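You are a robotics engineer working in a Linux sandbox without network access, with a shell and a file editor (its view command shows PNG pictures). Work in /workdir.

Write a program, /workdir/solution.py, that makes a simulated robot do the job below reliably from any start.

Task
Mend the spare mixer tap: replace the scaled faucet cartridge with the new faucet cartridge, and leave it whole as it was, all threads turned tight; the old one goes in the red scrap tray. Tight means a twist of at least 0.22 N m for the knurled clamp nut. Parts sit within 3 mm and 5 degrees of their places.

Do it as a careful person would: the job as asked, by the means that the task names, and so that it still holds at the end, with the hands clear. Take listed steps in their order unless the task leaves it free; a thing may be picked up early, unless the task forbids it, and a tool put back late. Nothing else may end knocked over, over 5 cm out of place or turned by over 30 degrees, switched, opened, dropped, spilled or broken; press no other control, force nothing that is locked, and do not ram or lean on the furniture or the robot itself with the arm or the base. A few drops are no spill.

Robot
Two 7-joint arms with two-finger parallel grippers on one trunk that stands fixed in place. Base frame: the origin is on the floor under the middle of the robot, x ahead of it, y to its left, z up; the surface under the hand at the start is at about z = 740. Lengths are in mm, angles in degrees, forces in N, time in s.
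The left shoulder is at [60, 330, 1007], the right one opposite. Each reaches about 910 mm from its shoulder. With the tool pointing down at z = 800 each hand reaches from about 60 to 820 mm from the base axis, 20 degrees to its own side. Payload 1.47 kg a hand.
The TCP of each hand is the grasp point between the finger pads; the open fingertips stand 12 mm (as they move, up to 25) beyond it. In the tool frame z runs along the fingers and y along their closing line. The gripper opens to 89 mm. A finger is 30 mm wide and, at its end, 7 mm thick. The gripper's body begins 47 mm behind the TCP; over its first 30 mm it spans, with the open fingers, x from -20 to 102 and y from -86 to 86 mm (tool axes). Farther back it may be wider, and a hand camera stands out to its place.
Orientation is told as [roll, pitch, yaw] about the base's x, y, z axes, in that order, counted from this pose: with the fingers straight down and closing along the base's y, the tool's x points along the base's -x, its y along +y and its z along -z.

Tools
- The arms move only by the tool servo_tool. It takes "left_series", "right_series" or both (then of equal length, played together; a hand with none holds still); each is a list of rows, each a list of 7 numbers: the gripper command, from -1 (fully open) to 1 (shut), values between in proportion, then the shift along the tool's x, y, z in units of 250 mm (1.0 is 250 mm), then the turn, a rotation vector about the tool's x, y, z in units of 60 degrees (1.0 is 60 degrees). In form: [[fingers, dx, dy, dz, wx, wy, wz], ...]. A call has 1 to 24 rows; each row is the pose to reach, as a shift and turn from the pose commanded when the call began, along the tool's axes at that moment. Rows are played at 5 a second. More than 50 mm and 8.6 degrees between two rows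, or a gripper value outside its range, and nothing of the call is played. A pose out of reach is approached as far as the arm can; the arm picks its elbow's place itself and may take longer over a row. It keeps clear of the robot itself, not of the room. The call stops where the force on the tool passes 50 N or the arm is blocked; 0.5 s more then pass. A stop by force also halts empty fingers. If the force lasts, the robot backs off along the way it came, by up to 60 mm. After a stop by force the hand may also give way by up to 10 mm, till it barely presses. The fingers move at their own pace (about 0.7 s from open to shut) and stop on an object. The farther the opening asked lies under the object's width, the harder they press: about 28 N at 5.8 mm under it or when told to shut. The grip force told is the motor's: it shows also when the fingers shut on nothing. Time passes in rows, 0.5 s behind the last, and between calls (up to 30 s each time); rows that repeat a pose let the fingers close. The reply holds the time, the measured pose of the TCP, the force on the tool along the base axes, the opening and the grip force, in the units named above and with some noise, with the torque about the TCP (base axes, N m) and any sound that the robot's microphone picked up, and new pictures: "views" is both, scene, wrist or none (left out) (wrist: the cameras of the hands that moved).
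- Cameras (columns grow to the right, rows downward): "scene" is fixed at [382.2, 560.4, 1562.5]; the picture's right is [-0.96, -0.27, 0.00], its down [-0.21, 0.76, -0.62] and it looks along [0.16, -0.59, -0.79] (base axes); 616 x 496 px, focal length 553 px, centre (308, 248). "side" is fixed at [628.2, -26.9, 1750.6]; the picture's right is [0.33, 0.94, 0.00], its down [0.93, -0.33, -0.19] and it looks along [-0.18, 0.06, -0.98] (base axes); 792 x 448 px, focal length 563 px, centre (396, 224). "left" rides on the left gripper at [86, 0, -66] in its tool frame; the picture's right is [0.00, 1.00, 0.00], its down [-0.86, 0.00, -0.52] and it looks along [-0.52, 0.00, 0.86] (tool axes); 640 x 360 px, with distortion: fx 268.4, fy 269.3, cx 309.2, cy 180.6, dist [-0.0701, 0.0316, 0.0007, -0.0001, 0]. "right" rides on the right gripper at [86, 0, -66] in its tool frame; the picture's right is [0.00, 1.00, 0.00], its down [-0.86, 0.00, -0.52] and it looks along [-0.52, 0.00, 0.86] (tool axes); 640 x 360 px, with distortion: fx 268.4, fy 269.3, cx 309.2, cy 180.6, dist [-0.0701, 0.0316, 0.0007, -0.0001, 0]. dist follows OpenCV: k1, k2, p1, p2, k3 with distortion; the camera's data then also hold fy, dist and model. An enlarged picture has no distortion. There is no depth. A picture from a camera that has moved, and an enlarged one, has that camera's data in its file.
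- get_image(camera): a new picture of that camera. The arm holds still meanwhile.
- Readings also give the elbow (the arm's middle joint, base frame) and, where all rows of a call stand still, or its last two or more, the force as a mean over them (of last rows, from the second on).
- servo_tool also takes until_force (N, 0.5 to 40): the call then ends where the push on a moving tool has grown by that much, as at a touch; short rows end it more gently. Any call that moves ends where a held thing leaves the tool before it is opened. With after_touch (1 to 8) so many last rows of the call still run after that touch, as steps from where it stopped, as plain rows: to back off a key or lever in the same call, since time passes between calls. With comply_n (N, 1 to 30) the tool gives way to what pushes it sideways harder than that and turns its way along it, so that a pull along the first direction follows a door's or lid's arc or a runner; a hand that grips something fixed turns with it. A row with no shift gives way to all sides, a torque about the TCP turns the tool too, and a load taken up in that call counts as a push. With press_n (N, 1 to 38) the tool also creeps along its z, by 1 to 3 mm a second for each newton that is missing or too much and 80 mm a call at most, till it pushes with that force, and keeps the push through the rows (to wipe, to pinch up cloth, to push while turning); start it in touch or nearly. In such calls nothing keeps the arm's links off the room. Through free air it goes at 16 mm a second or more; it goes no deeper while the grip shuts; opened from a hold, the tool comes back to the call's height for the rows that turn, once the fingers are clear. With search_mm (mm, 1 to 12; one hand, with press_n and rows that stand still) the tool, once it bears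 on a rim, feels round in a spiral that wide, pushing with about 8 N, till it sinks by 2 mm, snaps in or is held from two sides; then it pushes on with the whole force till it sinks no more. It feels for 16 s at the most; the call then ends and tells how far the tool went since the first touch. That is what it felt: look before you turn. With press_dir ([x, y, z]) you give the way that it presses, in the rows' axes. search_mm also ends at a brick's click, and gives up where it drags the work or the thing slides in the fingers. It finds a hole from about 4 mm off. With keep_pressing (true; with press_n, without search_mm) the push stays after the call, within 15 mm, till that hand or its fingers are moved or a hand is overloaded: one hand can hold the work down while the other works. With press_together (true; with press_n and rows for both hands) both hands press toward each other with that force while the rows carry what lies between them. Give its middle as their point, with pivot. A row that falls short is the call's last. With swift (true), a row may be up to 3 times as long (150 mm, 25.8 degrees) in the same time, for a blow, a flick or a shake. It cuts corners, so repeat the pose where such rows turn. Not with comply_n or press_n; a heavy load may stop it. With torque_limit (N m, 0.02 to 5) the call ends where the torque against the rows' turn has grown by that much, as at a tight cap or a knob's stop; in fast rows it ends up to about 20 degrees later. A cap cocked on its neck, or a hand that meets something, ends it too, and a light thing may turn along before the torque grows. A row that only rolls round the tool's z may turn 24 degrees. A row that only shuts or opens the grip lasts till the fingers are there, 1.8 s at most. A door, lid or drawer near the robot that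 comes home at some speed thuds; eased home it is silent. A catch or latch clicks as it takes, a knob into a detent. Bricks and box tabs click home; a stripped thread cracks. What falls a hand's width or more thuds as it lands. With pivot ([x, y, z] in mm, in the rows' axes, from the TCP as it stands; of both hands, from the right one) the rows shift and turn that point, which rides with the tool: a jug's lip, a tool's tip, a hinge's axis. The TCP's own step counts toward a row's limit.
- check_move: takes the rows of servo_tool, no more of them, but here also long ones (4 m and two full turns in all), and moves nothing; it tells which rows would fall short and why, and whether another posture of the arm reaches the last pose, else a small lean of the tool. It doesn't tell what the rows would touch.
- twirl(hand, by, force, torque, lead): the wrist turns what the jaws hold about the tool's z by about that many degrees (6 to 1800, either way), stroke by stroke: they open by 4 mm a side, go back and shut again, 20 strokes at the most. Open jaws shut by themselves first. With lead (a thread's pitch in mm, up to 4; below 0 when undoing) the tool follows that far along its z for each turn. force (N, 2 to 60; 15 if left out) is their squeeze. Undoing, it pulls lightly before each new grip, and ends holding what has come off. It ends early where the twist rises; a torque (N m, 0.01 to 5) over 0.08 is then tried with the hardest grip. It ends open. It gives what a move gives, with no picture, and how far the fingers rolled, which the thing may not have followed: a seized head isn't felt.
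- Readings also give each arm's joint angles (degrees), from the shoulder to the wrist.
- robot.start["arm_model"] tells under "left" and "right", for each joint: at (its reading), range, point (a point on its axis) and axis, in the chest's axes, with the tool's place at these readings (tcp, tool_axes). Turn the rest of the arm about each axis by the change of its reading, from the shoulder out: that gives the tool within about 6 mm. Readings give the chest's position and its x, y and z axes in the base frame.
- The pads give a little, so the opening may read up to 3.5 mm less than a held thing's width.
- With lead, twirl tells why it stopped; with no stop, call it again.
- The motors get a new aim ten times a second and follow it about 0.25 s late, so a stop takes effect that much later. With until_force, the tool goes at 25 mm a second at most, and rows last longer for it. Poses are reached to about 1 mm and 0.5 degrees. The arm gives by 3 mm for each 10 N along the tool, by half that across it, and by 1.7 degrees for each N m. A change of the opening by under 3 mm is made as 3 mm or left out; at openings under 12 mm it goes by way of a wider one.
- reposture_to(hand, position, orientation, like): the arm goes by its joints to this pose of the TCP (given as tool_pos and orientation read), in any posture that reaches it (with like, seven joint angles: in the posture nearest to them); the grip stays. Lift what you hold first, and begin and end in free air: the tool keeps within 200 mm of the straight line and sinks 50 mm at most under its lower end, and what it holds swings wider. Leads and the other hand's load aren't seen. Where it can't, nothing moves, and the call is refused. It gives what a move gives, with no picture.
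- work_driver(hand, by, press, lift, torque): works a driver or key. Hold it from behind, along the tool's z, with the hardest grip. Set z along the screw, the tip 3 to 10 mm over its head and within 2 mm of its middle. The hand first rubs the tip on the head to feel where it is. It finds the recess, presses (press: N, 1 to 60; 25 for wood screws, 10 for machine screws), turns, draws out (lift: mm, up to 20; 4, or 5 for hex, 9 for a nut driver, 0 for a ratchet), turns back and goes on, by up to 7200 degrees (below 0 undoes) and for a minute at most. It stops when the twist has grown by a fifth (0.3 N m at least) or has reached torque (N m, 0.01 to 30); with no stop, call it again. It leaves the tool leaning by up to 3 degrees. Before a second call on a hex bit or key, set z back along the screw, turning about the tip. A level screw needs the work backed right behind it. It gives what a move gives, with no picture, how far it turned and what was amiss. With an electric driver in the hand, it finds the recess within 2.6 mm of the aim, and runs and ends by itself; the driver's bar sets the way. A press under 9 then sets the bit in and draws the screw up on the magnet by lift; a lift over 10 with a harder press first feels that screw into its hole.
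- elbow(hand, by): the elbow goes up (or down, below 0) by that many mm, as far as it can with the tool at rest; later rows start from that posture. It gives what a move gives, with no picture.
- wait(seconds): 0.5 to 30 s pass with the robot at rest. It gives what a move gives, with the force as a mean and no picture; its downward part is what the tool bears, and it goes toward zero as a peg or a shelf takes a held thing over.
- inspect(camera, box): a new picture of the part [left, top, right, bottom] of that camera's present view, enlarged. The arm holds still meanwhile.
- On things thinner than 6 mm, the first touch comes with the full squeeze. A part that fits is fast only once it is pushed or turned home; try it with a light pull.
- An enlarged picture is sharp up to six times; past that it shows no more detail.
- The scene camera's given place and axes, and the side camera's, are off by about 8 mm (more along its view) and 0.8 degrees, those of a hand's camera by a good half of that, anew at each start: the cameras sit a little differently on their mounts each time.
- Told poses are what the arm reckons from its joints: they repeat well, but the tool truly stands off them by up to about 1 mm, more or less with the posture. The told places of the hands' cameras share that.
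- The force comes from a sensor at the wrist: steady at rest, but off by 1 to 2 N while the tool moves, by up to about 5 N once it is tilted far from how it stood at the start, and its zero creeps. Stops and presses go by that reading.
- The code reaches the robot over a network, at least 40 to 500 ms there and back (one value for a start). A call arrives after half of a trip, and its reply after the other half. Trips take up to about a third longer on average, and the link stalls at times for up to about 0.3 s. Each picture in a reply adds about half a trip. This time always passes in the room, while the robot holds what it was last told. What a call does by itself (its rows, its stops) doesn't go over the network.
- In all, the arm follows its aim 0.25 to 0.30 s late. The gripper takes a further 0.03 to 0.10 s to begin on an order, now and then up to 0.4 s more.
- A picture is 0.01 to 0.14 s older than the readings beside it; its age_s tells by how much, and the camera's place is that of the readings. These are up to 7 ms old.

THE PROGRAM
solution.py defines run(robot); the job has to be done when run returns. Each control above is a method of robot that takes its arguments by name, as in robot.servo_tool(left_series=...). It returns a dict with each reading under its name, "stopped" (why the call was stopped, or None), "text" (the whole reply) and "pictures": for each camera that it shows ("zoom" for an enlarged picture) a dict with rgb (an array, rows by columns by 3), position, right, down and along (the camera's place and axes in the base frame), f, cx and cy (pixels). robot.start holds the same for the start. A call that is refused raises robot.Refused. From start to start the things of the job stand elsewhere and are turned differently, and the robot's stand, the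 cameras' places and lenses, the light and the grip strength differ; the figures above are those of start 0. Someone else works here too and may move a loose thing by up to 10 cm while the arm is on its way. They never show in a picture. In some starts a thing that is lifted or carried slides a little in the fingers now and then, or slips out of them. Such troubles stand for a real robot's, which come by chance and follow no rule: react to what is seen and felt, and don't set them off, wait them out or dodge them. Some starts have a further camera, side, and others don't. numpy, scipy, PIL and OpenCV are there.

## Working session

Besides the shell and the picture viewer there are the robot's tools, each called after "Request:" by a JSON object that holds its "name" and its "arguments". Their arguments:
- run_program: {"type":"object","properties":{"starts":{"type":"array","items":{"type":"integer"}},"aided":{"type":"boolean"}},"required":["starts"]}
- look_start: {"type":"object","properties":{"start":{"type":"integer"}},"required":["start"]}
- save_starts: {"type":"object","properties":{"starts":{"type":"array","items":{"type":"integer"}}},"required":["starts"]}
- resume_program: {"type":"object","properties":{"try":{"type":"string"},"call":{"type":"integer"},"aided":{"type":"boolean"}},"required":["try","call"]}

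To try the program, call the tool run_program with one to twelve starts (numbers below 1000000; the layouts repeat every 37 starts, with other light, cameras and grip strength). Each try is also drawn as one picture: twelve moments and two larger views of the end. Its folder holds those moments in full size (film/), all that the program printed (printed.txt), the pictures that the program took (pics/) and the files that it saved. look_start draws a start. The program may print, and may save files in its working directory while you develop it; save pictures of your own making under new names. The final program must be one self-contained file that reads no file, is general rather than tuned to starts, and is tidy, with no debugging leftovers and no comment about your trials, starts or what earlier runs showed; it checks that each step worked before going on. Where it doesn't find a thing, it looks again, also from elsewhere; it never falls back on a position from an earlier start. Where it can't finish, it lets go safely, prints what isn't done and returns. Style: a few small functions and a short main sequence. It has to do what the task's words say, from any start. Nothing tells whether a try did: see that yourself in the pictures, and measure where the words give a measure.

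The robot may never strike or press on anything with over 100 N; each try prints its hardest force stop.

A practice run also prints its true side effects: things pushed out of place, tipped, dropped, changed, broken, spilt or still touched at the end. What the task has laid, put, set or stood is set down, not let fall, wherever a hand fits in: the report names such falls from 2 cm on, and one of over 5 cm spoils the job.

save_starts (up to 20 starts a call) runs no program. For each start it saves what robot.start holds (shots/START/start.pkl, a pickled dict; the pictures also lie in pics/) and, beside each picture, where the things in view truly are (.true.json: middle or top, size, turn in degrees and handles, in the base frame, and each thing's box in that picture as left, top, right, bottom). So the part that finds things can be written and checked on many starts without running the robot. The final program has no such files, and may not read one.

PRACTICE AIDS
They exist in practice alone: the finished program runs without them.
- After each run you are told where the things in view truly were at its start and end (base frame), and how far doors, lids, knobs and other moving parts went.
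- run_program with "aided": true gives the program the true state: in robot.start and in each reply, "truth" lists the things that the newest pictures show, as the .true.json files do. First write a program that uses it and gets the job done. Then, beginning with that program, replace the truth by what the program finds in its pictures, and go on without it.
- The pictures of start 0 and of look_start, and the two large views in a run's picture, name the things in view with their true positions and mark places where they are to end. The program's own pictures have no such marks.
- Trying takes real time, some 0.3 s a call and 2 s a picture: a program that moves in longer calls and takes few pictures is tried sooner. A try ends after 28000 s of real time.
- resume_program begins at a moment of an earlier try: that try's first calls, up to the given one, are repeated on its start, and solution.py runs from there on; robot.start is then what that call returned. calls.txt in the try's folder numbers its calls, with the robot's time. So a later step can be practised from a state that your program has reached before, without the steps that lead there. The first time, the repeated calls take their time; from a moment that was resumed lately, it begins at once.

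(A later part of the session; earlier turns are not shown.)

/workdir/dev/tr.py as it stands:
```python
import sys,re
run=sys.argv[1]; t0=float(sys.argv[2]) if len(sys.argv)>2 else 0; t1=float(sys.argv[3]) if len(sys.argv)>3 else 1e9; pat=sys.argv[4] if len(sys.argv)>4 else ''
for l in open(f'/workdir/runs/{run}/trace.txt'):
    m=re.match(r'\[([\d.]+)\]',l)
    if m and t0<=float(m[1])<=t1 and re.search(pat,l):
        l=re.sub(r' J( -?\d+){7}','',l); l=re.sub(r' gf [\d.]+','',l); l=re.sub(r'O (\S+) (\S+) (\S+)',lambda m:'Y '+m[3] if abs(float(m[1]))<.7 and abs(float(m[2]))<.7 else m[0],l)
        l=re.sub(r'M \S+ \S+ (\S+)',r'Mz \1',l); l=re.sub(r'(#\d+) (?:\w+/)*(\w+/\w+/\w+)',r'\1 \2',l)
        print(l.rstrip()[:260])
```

View /workdir/runs/010_start0/film.png

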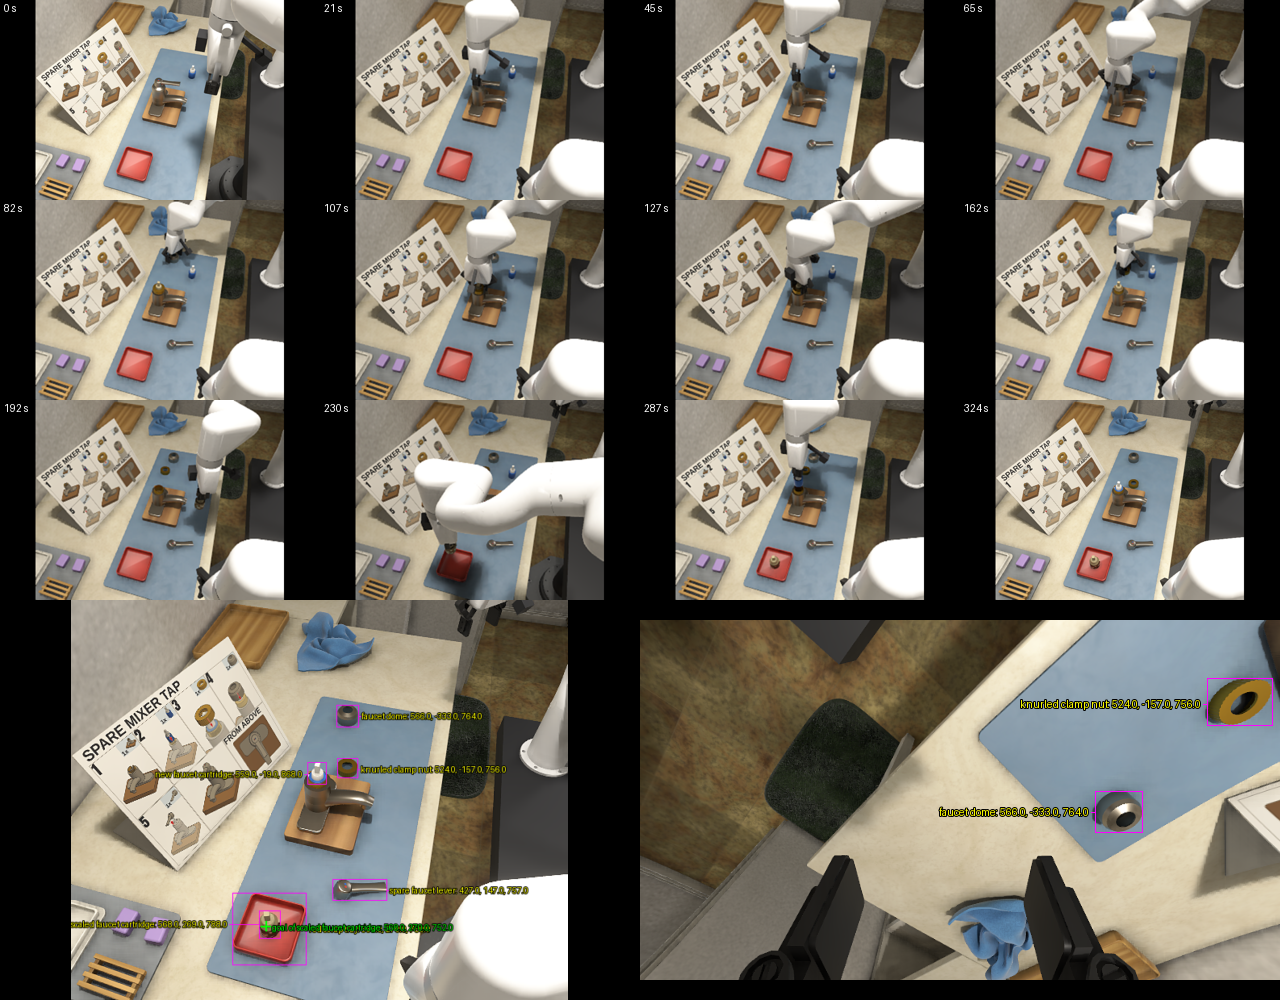

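```bash
cd /workdir && python dev/tr.py 010_start1 250 700 | cut -c1-230 | grep -v "look/view\|spot tap" | awk 'NR>=1' | sed -n '1,175p'
```

```text
[251.7] #139 fit/feel_top/jaws r 1  P 557.6 -170.3 969.7 Y -12.0 F -0.5 0.3 0.2 Mz 0.01 gap 0.0 |
[253.2] #140 feel_top/travel/move r 4  P 557.3 -170.1 970.7 Y 0.4 F -0.6 0.0 0.3 Mz 0.01 gap 0.0 |
[256.5] #141 fit/feel_top/feel r 12 until_force=4 P 558.2 -169.7 928.5 Y 0.4 F -0.8 0.0 1.5 Mz 0.00 gap 0.0 |  stopped in row 12 (right hand): the force on the tool changed by as much as was asked; the commanded pose now lies on t
[256.5]   > feel_top new 0.0 seated {142: np.float64(-0.2999999999999545), 104: np.float64(0.4615384615384528), 107: np.float64(0.3692307692308532), 84: np.float64(-0.10000000000002274)} axis 557.8 -170.0 748.0 yaw -179.5 up 0.00 
[257.8] #142 travel/rise/move r 3  P 558.0 -169.6 969.3 Y 0.4 F -0.5 0.3 0.5 Mz 0.01 gap 0.0 |
[260.1] #143 look/travel/move r 8  P 431.1 5.3 970.9 Y 12.1 F -0.5 0.3 0.6 Mz 0.01 gap 0.0 |
[260.1]   > spot nut True p16 431.4 4.4 748.0 yaw -77.5 up 0.00 0.00 1.00 s0.72
[262.4] #145 pick_up/travel/move r 6  P 431.6 3.7 817.3 Y 12.6 F -0.5 0.4 0.2 Mz 0.01 gap 73.1 |
[262.4] #146 pick_up/verify/view r p017.png |
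[262.4]   > verify nut p17 429.1 6.0 748.0 yaw -77.5 up 0.00 0.00 1.00
[263.9] #147 fetch/pick_up/move r 2  P 429.1 6.5 818.9 Y 12.6 F -0.7 0.3 0.3 Mz 0.01 gap 73.1 |
[267.0] #148 fetch/pick_up/feel r 12 until_force=5 P 429.3 5.0 772.6 Y 12.6 F -0.4 0.3 0.4 Mz 0.01 gap 73.1 |
[267.0] #149 pick_up/verify/view r p018.png |
[267.0]   > verify nut p18 428.4 6.6 748.0 yaw -77.5 up 0.00 0.00 1.00
[268.5] #150 fetch/pick_up/move r 2  P 427.7 6.9 773.0 Y 12.6 F -0.5 0.2 0.3 Mz 0.00 gap 73.1 |
[270.3] #151 grip/shut/jaws r 1  P 427.7 7.1 773.1 Y 12.6 F -0.5 0.2 0.5 Mz 0.00 gap 49.0 |
[271.4] #152 grip/let_go/jaws r 1  P 427.7 7.0 773.0 Y 12.6 F -0.5 0.1 0.6 Mz 0.00 gap 73.1 |
[272.9] #153 pick_up/grip/stroke r 4  P 428.6 6.7 772.9 Y -77.8 F -0.2 0.7 0.8 Mz 0.01 gap 73.1 |
[274.7] #154 grip/shut/jaws r 1  P 427.9 6.7 773.1 Y -77.6 F -0.5 0.3 0.5 Mz 0.01 gap 49.0 |  nut:428.0 7.0 756.0 y55 t0
[277.0] #155 travel/rise/move r 8  P 427.7 7.2 970.3 Y -77.6 F -0.5 0.1 -0.4 Mz 0.01 gap 49.0 |  nut:428.0 7.0 953.0 y55 t0
[278.6] #156 look/travel/stroke r 4  P 427.5 7.2 969.7 Y 12.4 F -0.6 0.2 -0.4 Mz 0.01 gap 49.0 |  nut:428.0 7.0 953.0 y145 t0
[280.9] #157 look/travel/move r 8  P 558.5 -170.1 971.0 Y -12.1 F -0.6 0.4 -0.6 Mz 0.01 gap 49.0 |  nut:558.0 -170.0 954.0 y121 t0
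[282.4] #159 set_on/travel/move r 2  P 557.6 -168.9 969.6 Y -12.1 F -0.7 0.4 -0.2 Mz 0.01 gap 49.0 |  nut:558.0 -169.0 953.0 y121 t0
[287.8] #160 fit/set_on/feel r 24 until_force=4 P 558.3 -169.9 885.0 Y -12.1 F -0.2 0.3 0.6 Mz 0.02 gap 49.0 |  nut:558.0 -170.0 868.0 y121 t0 stopped in row 23 (right hand): the force on the tool changed by as much as was asked; 
[289.1] #161 set_on/let_go/jaws r 1  P 558.3 -169.9 884.9 Y -12.1 F -0.4 0.2 0.5 Mz 0.01 gap 73.1 |
[290.6] #162 look/travel/move r 4  P 556.8 -170.3 970.1 Y -12.1 F -0.9 0.0 0.4 Mz 0.00 gap 73.1 |
[292.3] #164 fit/feel_top/jaws r 1  P 556.9 -170.3 969.7 Y -12.1 F -0.8 0.1 0.4 Mz 0.01 gap 34.6 |
[293.7] #165 feel_top/travel/move r 4  P 557.9 -170.3 970.0 Y 0.3 F -0.7 0.4 0.6 Mz 0.01 gap 34.6 |
[298.5] #166 fit/feel_top/feel r 20 until_force=4 P 558.6 -170.3 900.7 Y 0.2 F -0.9 0.2 1.3 Mz 0.00 gap 34.6 |  stopped in row 20 (right hand): the force on the tool changed by as much as was asked; the commanded pose now lies on 
[298.5]   > feel_top nut 4.9 seated {142: np.float64(-0.2999999999999545), 104: np.float64(0.4615384615384528), 107: np.float64(0.3692307692308532), 84: np.float64(-0.10000000000002274)} axis 557.8 -170.0 748.0 yaw -179.5 up 0.00 
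[299.4] #167 fit/screw_on r 1  P 558.3 -170.3 904.9 Y 0.3 F -0.6 0.3 0.4 Mz 0.00 gap 34.6 |
[300.7] #168 screw_on/let_go/jaws r 1  P 558.3 -170.3 904.8 Y 0.3 F -0.5 0.3 0.5 Mz 0.01 gap 73.1 |
[302.4] #169 fit/screw_on/feel r 5 until_force=5 P 557.3 -170.3 884.6 Y 0.3 F -0.5 -0.1 0.6 Mz 0.01 gap 73.1 |
[303.3] #170 screw_on/regrip/stroke r 1  P 557.4 -170.3 885.0 Y -12.2 F -0.6 -0.2 0.6 Mz 0.02 gap 73.1 |
[305.1] #171 regrip/shut/jaws r 1  P 557.5 -169.9 885.1 Y -12.1 F -0.5 0.0 0.2 Mz 0.01 gap 49.0 |
[308.7] #172 fit/screw_on/stroke r 13 press_n=4 P 557.7 -170.6 883.9 Y 47.9 F -2.2 -1.4 4.9 Mz 0.02 gap 49.0 |  nut:558.0 -170.0 867.0 y-180 t0
[310.2] #173 regrip/let_go/jaws r 1  P 557.7 -170.6 883.8 Y 47.8 F -0.8 0.0 0.6 Mz 0.01 gap 73.1 |
[313.6] #174 screw_on/regrip/stroke r 13  P 557.6 -169.4 882.1 Y -11.8 F -0.3 0.3 0.6 Mz 0.00 gap 73.1 |
[314.7] #175 screw_on/regrip/move r 2  P 557.9 -170.0 883.7 Y -12.1 F -0.5 -0.2 0.2 Mz 0.01 gap 73.1 |
[316.5] #176 regrip/shut/jaws r 1  P 558.0 -169.9 883.8 Y -12.1 F -0.4 -0.2 0.2 Mz 0.00 gap 49.0 |
[319.8] #177 fit/screw_on/stroke r 13 torque_limit=0.5 P 558.1 -170.2 882.8 Y 47.7 F -1.3 1.1 0.6 Mz 0.04 gap 49.0 |  nut:558.0 -170.0 865.0 y-120 t0
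[321.1] #178 regrip/let_go/jaws r 1  P 558.1 -170.2 882.8 Y 47.9 F -0.7 -0.3 0.4 Mz 0.01 gap 73.1 |
[324.4] #179 screw_on/regrip/stroke r 13  P 557.8 -170.3 882.6 Y -12.2 F -0.4 0.2 0.5 Mz 0.00 gap 73.1 |
[326.2] #180 regrip/shut/jaws r 1  P 558.1 -169.8 882.8 Y -12.4 F -0.4 0.6 0.3 Mz 0.03 gap 49.0 |
[329.5] #181 fit/screw_on/stroke r 13 torque_limit=0.5 P 558.3 -170.1 881.4 Y 47.9 F -0.9 0.5 0.4 Mz -0.01 gap 49.0 |  nut:558.0 -170.0 864.0 y-60 t0
[330.6] #182 regrip/let_go/jaws r 1  P 558.3 -170.1 881.4 Y 48.0 F -0.7 0.0 0.2 Mz 0.01 gap 73.1 |
[333.8] #183 screw_on/regrip/stroke r 13  P 557.8 -169.5 881.0 Y -12.1 F -1.1 0.5 -0.1 Mz 0.01 gap 73.1 |
[335.5] #184 regrip/shut/jaws r 1  P 558.2 -169.9 881.1 Y -12.3 F 1.9 1.3 0.1 Mz 0.03 gap 49.0 |
[336.6] #185 screw_on/regrip/shut r 2  P 558.2 -169.9 881.1 Y -12.4 F -0.4 -0.3 0.0 Mz -0.03 gap 49.0 |
[342.2] #186 fit/screw_on/stroke r 24 torque_limit=0.15 P 558.3 -169.9 880.5 Y -162.3 F 2.2 0.5 -0.2 Mz -0.03 gap 49.0 |  nut:558.0 -170.0 864.0 y150 t0
[344.4] #187 fit/screw_on/stroke r 24 torque_limit=0.15 P 558.2 -170.0 880.2 Y 159.4 F -1.2 -0.6 1.0 Mz -0.17 gap 49.0 |  nut:558.0 -170.0 863.0 y112 t0 stopped in row 8 (right hand): the torque grew by the amount asked; the comma
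[345.9] #188 fit/screw_on/tighten r 4  P 558.2 -170.0 880.2 Y 157.3 F -0.1 0.0 0.3 Mz 0.16 gap 49.0 |  nut:558.0 -170.0 863.0 y110 t0
[347.4] #189 fit/screw_on/tighten r 4  P 558.2 -170.0 880.2 Y 155.1 F 0.4 0.2 0.4 Mz 0.28 gap 49.0 |  nut:558.0 -170.0 863.0 y108 t0
[348.9] #190 fit/screw_on/tighten r 4  P 558.1 -170.0 880.2 Y 152.8 F 0.4 -0.1 0.5 Mz 0.30 gap 49.0 |  nut:558.0 -170.0 863.0 y106 t0
[350.4] #191 fit/screw_on/tighten r 4  P 558.0 -169.9 880.2 Y 150.3 F -0.1 0.4 0.6 Mz 0.49 gap 49.0 |
[351.7] #192 screw_on/let_go/jaws r 1  P 558.1 -170.1 880.3 Y 149.6 F -0.6 0.0 0.5 Mz 0.01 gap 73.1 |
[353.1] #193 travel/rise/move r 4  P 558.6 -170.2 970.7 Y 149.5 F -0.5 0.0 0.2 Mz 0.01 gap 73.1 |
[355.9] #194 look/travel/stroke r 9  P 558.3 -170.0 969.5 Y -11.9 F -0.7 0.0 0.3 Mz 0.01 gap 73.1 |
[357.6] #196 fit/feel_top/jaws r 1  P 558.3 -170.0 969.5 Y -12.2 F -0.4 0.3 0.5 Mz 0.00 gap 34.6 |
[359.1] #197 feel_top/travel/move r 4  P 557.8 -170.2 971.2 Y 0.3 F -0.5 0.0 0.3 Mz 0.00 gap 34.6 |
[360.2] #198 feel_top/travel/move r 2  P 557.8 -170.2 969.2 Y 0.8 F -0.4 -0.2 0.5 Mz 0.01 gap 34.6 |
[365.2] #199 fit/feel_top/feel r 20 until_force=4 P 557.9 -170.4 896.1 Y 0.8 F -0.6 -0.3 1.3 Mz 0.00 gap 34.6 |  stopped in row 20 (right hand): the force on the tool changed by as much as was asked; the commanded pose now lies on
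[365.2]   > feel_top nut 0.3 seated {142: np.float64(-0.2999999999999545), 104: np.float64(0.4615384615384528), 107: np.float64(0.3692307692308532), 84: np.float64(-0.10000000000002274)} axis 557.8 -170.0 748.0 yaw -179.5 up 0.00 
[366.7] #200 travel/rise/move r 4  P 558.2 -170.2 969.5 Y 0.8 F -0.4 0.0 0.4 Mz 0.00 gap 34.6 |
[369.0] #201 look/travel/move r 8  P 488.9 -356.8 969.6 Y -33.8 F -0.5 0.0 0.6 Mz 0.00 gap 34.6 |
[369.0]   > spot dome True p22 488.7 -356.7 748.0 yaw -123.1 up 0.00 0.00 1.00 s0.60
[372.4] #203 pick_up/travel/move r 6  P 489.0 -355.9 817.1 Y -33.1 F -0.5 0.2 0.9 Mz 0.01 gap 80.3 |
[372.4] #204 pick_up/verify/view r p023.png |
[372.4]   > verify dome p23 489.8 -354.6 748.0 yaw -123.1 up 0.00 0.00 1.00
[376.0] #205 fetch/pick_up/feel r 12 until_force=5 P 490.3 -354.6 773.0 Y -33.1 F -0.6 0.2 0.9 Mz 0.00 gap 80.3 |
[376.0] #206 pick_up/verify/view r p024.png |
[376.0]   > verify dome p24 489.3 -353.6 748.0 yaw -123.1 up 0.00 0.00 1.00
[377.5] #207 fetch/pick_up/move r 2  P 489.0 -353.8 772.0 Y -33.1 F -0.6 -0.3 0.9 Mz 0.00 gap 80.3 |
[379.3] #208 grip/shut/jaws r 1  P 489.2 -353.8 772.2 Y -33.1 F -0.6 -0.2 0.9 Mz 0.01 gap 54.0 |  dome:489.0 -354.0 765.0 y-33 t0
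[380.4] #209 grip/let_go/jaws r 1  P 489.2 -353.8 772.2 Y -33.1 F -0.7 -0.2 0.8 Mz 0.00 gap 80.3 |  dome:489.0 -354.0 764.0 y-33 t0
[381.9] #210 pick_up/grip/stroke r 4  P 489.0 -353.6 772.3 Y -123.3 F -0.5 -0.6 0.8 Mz 0.01 gap 80.3 |
[383.8] #211 grip/shut/jaws r 1  P 489.1 -353.6 772.1 Y -123.0 F -0.7 -0.1 0.7 Mz 0.00 gap 54.0 |  dome:489.0 -354.0 765.0 y-33 t0
[386.1] #212 travel/rise/move r 8  P 489.3 -354.0 970.8 Y -123.0 F -0.6 0.0 0.1 Mz 0.00 gap 54.0 |  dome:489.0 -354.0 963.0 y-33 t0
[388.8] #213 look/travel/unfold r 0  P 593.4 -158.3 1049.7 Y -12.0 F -0.7 0.0 0.4 Mz 0.00 gap 54.0 |  dome:593.0 -158.0 1042.0 y78 t0
[390.3] #214 look/travel/move r 4  P 557.4 -169.8 970.1 Y -12.1 F -0.6 0.0 0.3 Mz 0.00 gap 54.0 |  dome:558.0 -170.0 963.0 y78 t0
[396.3] #216 fit/set_on/feel r 24 until_force=4 P 558.3 -170.2 877.6 Y -12.1 F -0.5 0.0 1.2 Mz 0.00 gap 54.0 |  dome:558.0 -170.0 870.0 y78 t0 stopped in row 24 (right hand): the force on the tool changed by as much as was asked; 
[397.4] #217 set_on/let_go/jaws r 1  P 558.2 -170.3 877.5 Y -12.1 F -0.6 -0.1 0.7 Mz 0.00 gap 80.3 |
[398.9] #218 look/travel/move r 4  P 557.3 -170.1 969.9 Y -12.6 F -0.8 -0.2 0.6 Mz 0.00 gap 80.3 |
[400.6] #220 fit/feel_top/jaws r 1  P 557.2 -170.0 969.9 Y -12.6 F -0.7 -0.2 0.5 Mz 0.00 gap 24.1 |
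[402.1] #221 feel_top/travel/move r 4  P 558.3 -169.7 969.9 Y 0.3 F -0.6 0.1 0.8 Mz 0.00 gap 24.1 |
[406.2] #222 fit/feel_top/feel r 16 until_force=4 P 558.0 -170.2 911.4 Y 0.2 F -0.5 0.0 1.4 Mz 0.00 gap 24.1 |  stopped in row 16 (right hand): the force on the tool changed by as much as was asked; the commanded pose now lies on 
[406.2]   > feel_top dome 1.3 seated {142: np.float64(-0.2999999999999545), 104: np.float64(0.4615384615384528), 107: np.float64(0.3692307692308532), 84: np.float64(-0.10000000000002274)} axis 557.8 -170.0 748.0 yaw -179.8 up 0.00
[409.4] #223 fit/press_home/press r 10 press_n=26 P 559.3 -169.7 909.8 O -0.2 -0.9 0.3 F -9.7 -3.1 27.0 Mz -0.03 gap 24.5 |  dome:558.0 -170.0 869.0 y78 t0 heard: snap
[410.5] #224 fit/press_home r 2  P 559.3 -170.0 910.0 Y 0.3 F -3.9 -1.4 14.3 Mz 0.00 gap 23.0 |
[411.7] #225 look/travel/move r 4  P 556.4 -170.5 953.7 Y -10.6 F -1.0 0.1 0.7 Mz 0.00 gap 22.7 |  stopped in row 3 (right hand): the held thing left the tool; the commanded pose is now the measured one
[411.7] PRINT fit dome: the hand met something
[412.8] #226 look/travel/move r 2  P 557.9 -170.0 970.0 Y -12.3 F -0.9 0.0 0.2 Mz 0.00 gap 22.7 |
[414.7] #228 feel_top/travel/move r 4  P 558.1 -170.3 970.2 Y 0.5 F -0.8 0.0 0.6 Mz 0.00 gap 22.7 |
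[418.9] #229 take_off/feel_top/feel r 16 until_force=4 P 557.6 -169.9 910.4 Y 0.4 F -0.8 -0.3 1.1 Mz 0.00 gap 22.7 |  stopped in row 16 (right hand): the force on the tool changed by as much as was asked; the commanded pose now li
[418.9]   > feel_top dome 0.3 seated {142: np.float64(-0.2999999999999545), 104: np.float64(0.4615384615384528), 107: np.float64(0.3692307692308532), 84: np.float64(-0.10000000000002274)} axis 557.8 -170.0 748.0 yaw -179.8 up 0.00
[419.8] #230 fit/lay_aside/take_off r 1  P 557.5 -170.0 914.6 Y 0.4 F -0.4 -0.3 0.9 Mz 0.00 gap 22.7 |
[421.2] #231 take_off/let_go/jaws r 1  P 557.5 -170.0 914.6 Y 0.4 F -0.5 -0.1 0.7 Mz 0.00 gap 79.9 |
[423.9] #232 lay_aside/take_off/feel r 10 until_force=5 P 557.6 -169.9 876.3 Y 0.4 F -0.5 0.0 0.4 Mz 0.00 gap 79.9 |
[425.8] #233 grip/shut/jaws r 1  P 557.8 -170.1 876.4 Y 0.4 F -0.6 -0.1 0.4 Mz 0.00 gap 56.2 |
[427.1] #234 grip/let_go/jaws r 1  P 557.7 -170.0 876.4 Y 0.4 F -0.5 0.0 0.4 Mz 0.00 gap 79.9 |
[428.5] #235 take_off/grip/stroke r 4  P 558.6 -170.3 876.4 Y -90.1 F -0.7 -0.1 0.5 Mz 0.01 gap 79.9 |
[430.1] #236 grip/shut/jaws r 1  P 558.4 -170.5 876.7 Y -89.7 F 0.4 -2.3 0.6 Mz -0.02 gap 56.2 |
[433.0] #237 lay_aside/take_off/feel r 11 until_force=25 P 557.9 -170.2 916.7 Y -89.6 F -0.7 -0.1 0.0 Mz -0.01 gap 56.2 |  dome:558.0 -170.0 909.0 y79 t0 heard: pop
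[434.8] #238 travel/rise/move r 3  P 558.0 -169.9 970.0 Y -89.6 F -0.6 -0.2 0.2 Mz 0.00 gap 56.2 |  dome:558.0 -169.0 962.0 y79 t1
[436.2] #239 put_down/travel/stroke r 4  P 557.8 -169.2 969.2 Y -12.2 F -0.9 -0.1 0.1 Mz 0.00 gap 56.2 |  dome:557.0 -169.0 961.0 y156 t0
[438.5] #240 put_down/travel/move r 8  P 549.2 -373.8 969.9 Y -35.1 F -0.5 -0.2 0.5 Mz 0.01 gap 55.4 |  dome:549.0 -374.0 962.0 y136 t1
[440.2] #241 put_down/travel/move r 5  P 550.6 -372.5 842.0 Y -35.1 F -0.7 -0.1 0.5 Mz 0.00 gap 55.4 |  dome:550.0 -372.0 834.0 y136 t0
[444.8] #242 lay_aside/put_down/feel r 20 until_force=4 P 549.8 -373.5 772.5 Y -35.1 F -1.4 -0.6 1.5 Mz 0.02 gap 55.4 |  dome:549.0 -373.0 765.0 y136 t0 stopped in row 20 (right hand): the force on the tool changed by as much as w
[445.9] #243 put_down/let_go/jaws r 1  P 549.8 -373.5 772.4 Y -35.1 F -0.7 -0.3 0.3 Mz 0.00 gap 79.6 |  dome:549.0 -373.0 764.0 y136 t0
[448.2] #244 look/travel/move r 8  P 549.6 -373.6 970.2 Y -35.1 F -0.8 -0.5 0.3 Mz 0.01 gap 79.6 |
[448.2]   > spot dome True p28 549.0 -376.5 748.0 yaw 0.0 up 0.00 0.00 1.00 s0.60
[448.2]   > spot dome True p29 548.9 -377.1 748.0 yaw 0.0 up 0.00 0.00 1.00 s0.59
[452.7] #247 pick_up/travel/move r 6  P 549.5 -377.4 817.6 Y -30.0 F -0.7 0.0 0.5 Mz 0.00 gap 79.6 |
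[452.7] #248 pick_up/verify/view r p030.png |
[452.7]   > verify dome p30 550.8 -375.1 748.0 yaw 0.0 up 0.00 0.00 1.00
[454.2] #249 fetch/pick_up/move r 2  P 550.8 -374.9 817.6 Y -30.0 F -0.6 -0.4 0.4 Mz 0.00 gap 79.6 |
[457.3] #250 fetch/pick_up/feel r 12 until_force=5 P 550.5 -375.4 772.1 Y -30.0 F -0.7 -0.1 0.3 Mz 0.00 gap 79.6 |
[457.3] #251 pick_up/verify/view r p031.png |
[457.3]   > verify dome p31 549.2 -373.8 748.0 yaw 0.0 up 0.00 0.00 1.00
[458.8] #252 fetch/pick_up/move r 2  P 549.3 -373.5 772.1 Y -30.0 F -0.6 -0.2 0.5 Mz 0.01 gap 79.6 |
[460.6] #253 grip/shut/jaws r 1  P 549.8 -373.6 772.2 Y -30.0 F -0.7 -0.4 0.5 Mz 0.00 gap 56.2 |  dome:550.0 -374.0 765.0 y136 t0
[461.9] #254 grip/let_go/jaws r 1  P 549.7 -373.6 772.2 Y -30.0 F -0.8 -0.4 0.5 Mz 0.00 gap 79.9 |  dome:550.0 -374.0 764.0 y136 t0
[463.4] #255 pick_up/grip/stroke r 4  P 549.2 -373.8 772.3 Y -120.2 F -0.6 0.2 -0.1 Mz 0.00 gap 79.9 |
[465.2] #256 grip/shut/jaws r 1  P 550.0 -373.7 772.7 Y -120.0 F -0.6 -0.3 0.5 Mz 0.00 gap 56.2 |
[467.6] #257 travel/rise/move r 8  P 549.0 -373.2 970.1 Y -119.9 F -0.6 0.0 0.1 Mz 0.00 gap 56.2 |  dome:549.0 -373.0 962.0 y136 t0
[469.1] #258 look/travel/stroke r 4  P 549.5 -372.7 969.7 Y -35.3 F -0.8 -0.3 0.5 Mz 0.01 gap 55.4 |  dome:550.0 -373.0 961.0 y-135 t0
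[471.4] #259 look/travel/move r 8  P 557.4 -170.1 969.8 Y -12.1 F -0.7 -0.3 0.4 Mz 0.00 gap 55.4 |  dome:558.0 -170.0 961.0 y-112 t0
[477.6] #261 fit/set_on/feel r 24 until_force=4 P 558.5 -170.2 878.1 Y -12.1 F -0.7 -0.8 1.0 Mz 0.00 gap 55.4 |  dome:559.0 -170.0 870.0 y-112 t0 stopped in row 24 (right hand): the force on the tool changed by as much as was aske
[478.9] #262 set_on/let_go/jaws r 1  P 558.0 -171.4 878.2 Y -12.1 F -0.6 -0.4 0.5 Mz 0.00 gap 79.6 |  dome:558.0 -170.0 870.0 y-112 t0
[480.3] #263 look/travel/move r 4  P 558.2 -170.1 970.3 Y -12.1 F -0.4 -0.4 0.4 Mz 0.00 gap 79.6 |
[482.1] #265 fit/feel_top/jaws r 1  P 558.3 -170.4 969.9 Y -12.1 F -0.6 -0.2 0.5 Mz 0.00 gap 24.1 |
[483.6] #266 feel_top/travel/move r 4  P 558.3 -170.5 969.8 Y 0.0 F -0.8 -0.1 0.4 Mz 0.00 gap 24.1 |
[487.7] #267 fit/feel_top/feel r 16 until_force=4 P 559.2 -170.1 911.6 Y 0.0 F -0.7 -0.2 1.4 Mz 0.00 gap 24.1 |  dome:559.0 -170.0 870.0 y-112 t0 stopped in row 16 (right hand): the force on the tool changed by as much as was aske
[487.7]   > feel_top dome 1.5 seated {142: np.float64(-0.2999999999999545), 104: np.float64(0.4615384615384528), 107: np.float64(0.3692307692308532), 84: np.float64(-0.10000000000002274)} axis 558.4 -170.5 748.0 yaw -179.8 up 0.00
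[490.9] #268 fit/press_home/press r 10 press_n=26 P 561.4 -169.8 910.0 Y 0.1 F -6.5 -2.7 24.7 Mz -0.01 gap 23.0 |  dome:558.0 -170.0 869.0 y-111 t0 heard: snap
[492.0] #269 fit/press_home r 2  P 561.4 -170.0 910.1 Y 0.1 F -0.9 -0.6 13.2 Mz -0.01 gap 22.3 |
[493.0] #270 look/travel/move r 4  P 556.2 -170.3 950.4 Y -9.7 F -0.7 0.0 0.7 Mz 0.00 gap 25.2 |  stopped in row 3 (right hand): the held thing left the tool; the commanded pose is now the measured one
[493.0] PRINT fit dome: the hand met something
[494.1] #271 look/travel/move r 2  P 558.5 -170.7 969.2 Y -12.1 F -0.5 -0.3 0.6 Mz 0.00 gap 25.2 |
[496.0] #273 feel_top/travel/move r 4  P 558.3 -170.2 970.5 Y -0.1 F -0.7 -0.4 0.2 Mz 0.00 gap 25.2 |
[500.2] #274 take_off/feel_top/feel r 16 until_force=4 P 558.6 -170.8 910.6 Y -0.2 F -0.6 -0.4 0.8 Mz 0.00 gap 18.0 |  stopped in row 16 (right hand): the force on the tool changed by as much as was asked; the commanded pose now l
[500.2]   > feel_top dome 0.5 seated {142: np.float64(-0.2999999999999545), 104: np.float64(0.4615384615384528), 107: np.float64(0.3692307692308532), 84: np.float64(-0.10000000000002274)} axis 558.4 -170.5 748.0 yaw -179.8 up 0.00
[501.1] #275 fit/lay_aside/take_off r 1  P 558.7 -170.8 913.8 Y -0.2 F -0.7 -0.4 0.3 Mz -0.01 gap 24.5 |
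[502.4] #276 take_off/let_go/jaws r 1  P 558.8 -170.8 914.0 Y 0.3 F -0.7 -0.3 0.6 Mz 0.00 gap 80.3 |
[505.0] #277 lay_aside/take_off/feel r 10 until_force=5 P 558.3 -170.7 877.3 Y 0.3 F -0.6 -0.1 0.7 Mz 0.00 gap 80.3 |
[506.9] #278 grip/shut/jaws r 1  P 557.9 -170.0 877.5 Y 0.2 F -1.8 1.8 0.2 Mz 0.03 gap 55.4 |  nut:559.0 -170.0 863.0 y105 t0 dome:559.0 -170.0 869.0 y-111 t0 tap:524.0 -170.0 807.0 y-90 t0
[507.9] #279 take_off/grip/shut r 2  P 557.9 -170.0 877.5 Y 0.2 F -1.8 1.8 0.2 Mz 0.03 gap 55.4 |
[509.0] #280 take_off/grip/shut r 2  P 557.9 -170.0 877.4 Y 0.2 F -1.1 0.4 0.3 Mz 0.06 gap 55.4 |
[510.3] #281 grip/let_go/jaws r 1  P 557.9 -169.8 877.4 Y 0.2 F -0.6 -0.1 0.8 Mz 0.00 gap 79.6 |
[511.8] #282 take_off/grip/stroke r 4  P 558.2 -170.3 877.9 Y -90.1 F -0.6 -0.3 0.4 Mz 0.00 gap 79.6 |
[513.6] #283 grip/shut/jaws r 1  P 558.5 -170.3 877.8 Y -89.9 F -0.9 -0.5 3.3 Mz 0.00 gap 55.4 |
[516.3] #284 lay_aside/take_off/feel r 10 until_force=25 P 558.1 -170.0 917.3 Y -89.9 F -0.3 -0.2 0.4 Mz 0.00 gap 55.4 |  dome:558.0 -170.0 908.0 y-111 t0 heard: pop
[517.9] #285 travel/rise/move r 3  P 558.1 -170.5 969.8 Y -89.9 F -0.5 -0.3 0.4 Mz -0.01 gap 55.4 |  dome:558.0 -170.0 961.0 y-111 t0
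[519.4] #286 put_down/travel/stroke r 4  P 558.3 -170.8 969.3 Y -12.4 F -0.5 -0.4 0.1 Mz -0.01 gap 55.1 |  dome:558.0 -171.0 960.0 y-37 t0
[521.7] #287 put_down/travel/move r 8  P 550.6 -372.6 971.0 Y -34.7 F -0.6 0.2 0.3 Mz 0.01 gap 55.1 |  dome:550.0 -372.0 962.0 y-60 t0
[523.6] #288 put_down/travel/move r 6  P 550.0 -372.4 841.8 Y -35.1 F -0.5 -0.1 0.5 Mz 0.00 gap 55.1 |  dome:550.0 -372.0 833.0 y-60 t0
[528.1] #289 lay_aside/put_down/feel r 20 until_force=4 P 549.7 -373.6 773.7 Y -35.1 F -0.7 -0.1 0.7 Mz 0.00 gap 55.1 |  dome:549.0 -373.0 765.0 y-60 t0 stopped in row 19 (right hand): the force on the tool changed by as much as w
[529.2] #290 put_down/let_go/jaws r 1  P 550.9 -373.3 773.4 Y -35.2 F -0.7 -0.4 0.5 Mz 0.00 gap 80.3 |  dome:549.0 -373.0 764.0 y-60 t0
[531.5] #291 look/travel/move r 8  P 548.9 -374.0 970.4 Y -35.2 F -0.5 -0.1 0.4 Mz 0.01 gap 80.3 |
[531.5]   > spot dome True p35 549.0 -377.0 748.0 yaw 0.0 up 0.00 0.00 1.00 s0.55
[531.5]   > spot dome True p36 549.1 -377.5 748.0 yaw 0.0 up 0.00 0.00 1.00 s0.58
[535.7] #294 pick_up/travel/move r 6  P 548.8 -377.0 817.0 Y -30.1 F -0.7 -0.2 0.7 Mz 0.00 gap 80.3 |
[535.7] #295 pick_up/verify/view r p037.png |
[535.7]   > verify dome p37 550.9 -375.5 748.0 yaw 0.0 up 0.00 0.00 1.00
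[537.1] #296 fetch/pick_up/move r 2  P 550.5 -375.4 817.2 Y -29.6 F -0.6 -0.4 0.3 Mz -0.01 gap 80.3 |
[540.2] #297 fetch/pick_up/feel r 12 until_force=5 P 550.5 -375.6 773.1 Y -29.6 F -0.5 -0.1 0.6 Mz 0.00 gap 80.3 |
[540.2] #298 pick_up/verify/view r p038.png |
[540.2]   > verify dome p38 549.6 -374.0 748.0 yaw 0.0 up 0.00 0.00 1.00
[541.7] #299 fetch/pick_up/move r 2  P 550.1 -373.7 772.1 Y -30.1 F -0.7 -0.3 0.6 Mz 0.00 gap 80.3 |
[543.5] #300 grip/shut/jaws r 1  P 550.0 -373.6 772.0 Y -30.1 F -0.4 -0.4 0.4 Mz 0.00 gap 54.0 |  dome:549.0 -373.0 765.0 y-60 t0
[544.6] #301 grip/let_go/jaws r 1  P 550.0 -373.7 772.0 Y -30.1 F -0.6 -0.5 0.4 Mz 0.01 gap 80.3 |  dome:549.0 -373.0 764.0 y-60 t0
[546.1] #302 pick_up/grip/stroke r 4  P 550.0 -373.9 771.9 Y -120.4 F -0.7 -0.1 0.6 Mz 0.00 gap 80.3 |
[547.9] #303 grip/shut/jaws r 1  P 550.1 -373.8 772.5 Y -120.1 F -0.5 0.1 0.2 Mz 0.00 gap 54.0 |  dome:550.0 -374.0 765.0 y-60 t0
[550.2] #304 travel/rise/move r 8  P 550.7 -374.0 970.4 Y -120.1 F -1.0 -0.5 0.0 Mz 0.00 gap 54.0 |  dome:551.0 -374.0 962.0 y-60 t0
[551.6] #305 look/travel/stroke r 4  P 549.8 -373.7 970.2 Y -35.2 F -1.0 -0.2 0.5 Mz 0.02 gap 54.0 |  dome:549.0 -373.0 962.0 y25 t0
```

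```bash
cd /workdir && python dev/tr.py 010_start1 590 700 | cut -c1-200 | grep -v "look/view\|spot tap" | tail -22; echo; grep -n "PRINT" runs/010_start{6,7,13,18}/trace.txt
```

```text
[637.2] #353 look/travel/move r 8  P 558.9 -170.5 968.5 Y -12.3 F -0.9 0.1 -0.2 Mz 0.00 gap 56.2 |  dome:559.0 -170.0 960.0 y-144 t0
[638.7] #355 set_on/travel/move r 2  P 561.8 -170.4 970.7 Y -15.3 F -0.8 0.1 0.2 Mz 0.00 gap 56.2 |  dome:562.0 -171.0 963.0 y-147 t1
[643.4] #356 fit/set_on/feel r 24 until_force=4 P 562.0 -171.0 895.8 Y -15.3 F -0.9 0.1 0.2 Mz 0.00 gap 56.2 |  dome:562.0 -171.0 888.0 y-147 t1 stopped in row 20 (right hand): the force on the tool c
[649.8] #357 fit/set_on/press r 3 press_n=8 search_mm=6 P 559.1 -169.8 879.0 Y -14.9 F -0.9 -0.4 1.0 Mz 0.00 gap 56.2 |  dome:560.0 -170.0 871.0 y-146 t6 the right tool went since the first touch: [-3
[650.9] #358 set_on/let_go/jaws r 1  P 559.1 -169.8 879.0 Y -14.9 F -0.7 0.1 0.7 Mz 0.01 gap 79.9 |  dome:559.0 -170.0 870.0 y-146 t0
[652.4] #359 look/travel/move r 4  P 558.8 -170.0 970.0 Y -12.4 F -0.8 0.3 0.7 Mz 0.01 gap 79.9 |
[654.1] #361 fit/feel_top/jaws r 1  P 558.9 -170.0 969.7 Y -12.4 F -0.9 0.0 0.5 Mz 0.01 gap 24.5 |
[655.6] #362 feel_top/travel/move r 4  P 558.7 -170.0 970.0 Y 0.6 F -1.0 0.1 0.4 Mz 0.00 gap 24.5 |
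[659.8] #363 fit/feel_top/feel r 16 until_force=4 P 559.1 -170.1 911.4 Y 0.6 F -0.5 -0.2 1.0 Mz 0.01 gap 24.5 |  stopped in row 16 (right hand): the force on the tool changed by as much as was asked; 
[659.8]   > feel_top dome 1.3 seated {142: np.float64(-0.2999999999999545), 104: np.float64(0.4615384615384528), 107: np.float64(0.3692307692308532), 84: np.float64(-0.10000000000002274)} axis 558.7 -
[662.4] #364 fit/press_home/press r 10 press_n=26 P 561.0 -171.0 910.0 O 0.1 -0.7 0.6 F -8.2 -3.6 26.9 Mz 0.03 gap 20.9 |  new:560.0 -169.0 868.0 y-89 t0 dome:559.0 -170.0 869.0 y-146 t0 old:570.0 120
[663.5] #365 fit/press_home r 2  P 561.0 -171.1 910.2 Y 0.6 F -2.1 -1.5 13.2 Mz 0.08 gap 20.2 |
[665.0] #366 look/travel/move r 4  P 556.6 -169.0 961.9 Y -12.1 F -0.5 0.3 0.3 Mz 0.01 gap 23.8 |
[666.1] #367 look/travel/move r 2  P 558.4 -170.2 969.7 Y -12.1 F -0.9 0.2 0.5 Mz 0.00 gap 23.8 |
[668.0] #369 feel_top/travel/move r 4  P 559.3 -169.9 970.5 Y 0.5 F -1.2 0.2 0.6 Mz 0.01 gap 23.8 |
[672.1] #370 fit/feel_top/feel r 16 until_force=4 P 559.1 -170.5 910.3 Y 0.4 F -1.1 -0.3 1.4 Mz 0.01 gap 23.8 |  stopped in row 16 (right hand): the force on the tool changed by as much as was asked; 
[672.1]   > feel_top dome 0.2 seated {142: np.float64(-0.2999999999999545), 104: np.float64(0.4615384615384528), 107: np.float64(0.3692307692308532), 84: np.float64(-0.10000000000002274)} axis 558.7 -
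[673.4] #371 travel/rise/move r 3  P 558.6 -170.5 970.0 Y 0.4 F -1.0 0.2 0.2 Mz 0.01 gap 23.8 |
[676.4] #372 look/travel/move r 11  P 498.7 -473.0 969.4 Y -48.2 F -1.1 0.3 0.2 Mz 0.00 gap 23.8 |
[676.4]   > spot lever True p49 499.7 -472.5 765.5 yaw 124.0 up 0.00 -1.00 0.00 s0.60
[676.4] PRINT Stopped: it does not lie the right way up. Not done: fit lever
[681.6] #374 withdraw/park/move r 8  P 300.2 -420.3 1019.9 Y -44.8 F -0.6 0.1 0.3 Mz 0.01 gap 23.8 |

runs/010_start6/trace.txt:204:[382.8] PRINT fit new: it is not on the tap
runs/010_start6/trace.txt:244:[441.7] PRINT fit new: cannot see the new
runs/010_start6/trace.txt:252:[455.9] PRINT fit new: it is not on the tap
runs/010_start6/trace.txt:292:[513.2] PRINT fit new: cannot see the new
runs/010_start6/trace.txt:491:[872.1] PRINT The tap is mended.
runs/010_start7/trace.txt:210:[335.9] PRINT fit nut: it does not go on
runs/010_start7/trace.txt:317:[502.4] PRINT fit dome: the hand met something
runs/010_start7/trace.txt:371:[579.3] PRINT fit dome: the hand met something
runs/010_start7/trace.txt:377:[585.9] PRINT fit dome: it is not on the tap
runs/010_start7/trace.txt:421:[632.7] PRINT fit dome: cannot see the dome
runs/010_start7/trace.txt:510:[762.2] PRINT fit lever: it is not on the tap
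runs/010_start7/trace.txt:554:[833.2] PRINT fit lever: cannot see the lever
runs/010_start7/trace.txt:562:[846.1] PRINT fit lever: it is not on the tap
runs/010_start7/trace.txt:606:[914.9] PRINT fit lever: cannot see the lever
runs/010_start7/trace.txt:614:[927.8] PRINT fit lever: it is not on the tap
runs/010_start7/trace.txt:658:[994.7] PRINT fit lever: cannot see the lever
runs/010_start7/trace.txt:659:[994.7] PRINT Stopped: six tries have failed. Not done: fit lever
runs/010_start13/trace.txt:266:[426.0] PRINT fit dome: it is not where it was
runs/010_start13/trace.txt:298:[469.2] PRINT fit dome: the hand met something
runs/010_start13/trace.txt:304:[476.2] PRINT fit dome: it is not on the tap
runs/010_start13/trace.txt:348:[534.8] PRINT fit dome: cannot see the dome
runs/010_start13/trace.txt:402:[616.6] PRINT fit dome: the hand met something
runs/010_start13/trace.txt:457:[698.2] PRINT fit dome: it is not on the tap
runs/010_start13/trace.txt:458:[698.2] PRINT Stopped: six tries have failed. Not done: fit dome, fit lever
runs/010_start18/trace.txt:184:[296.3] PRINT fit new: the fingers are empty
runs/010_start18/trace.txt:319:[511.7] PRINT fit dome: the hand met something
runs/010_start18/trace.txt:341:[544.8] PRINT fit dome: the fingers are empty
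runs/010_start18/trace.txt:412:[664.5] PRINT The tap is mended.
```

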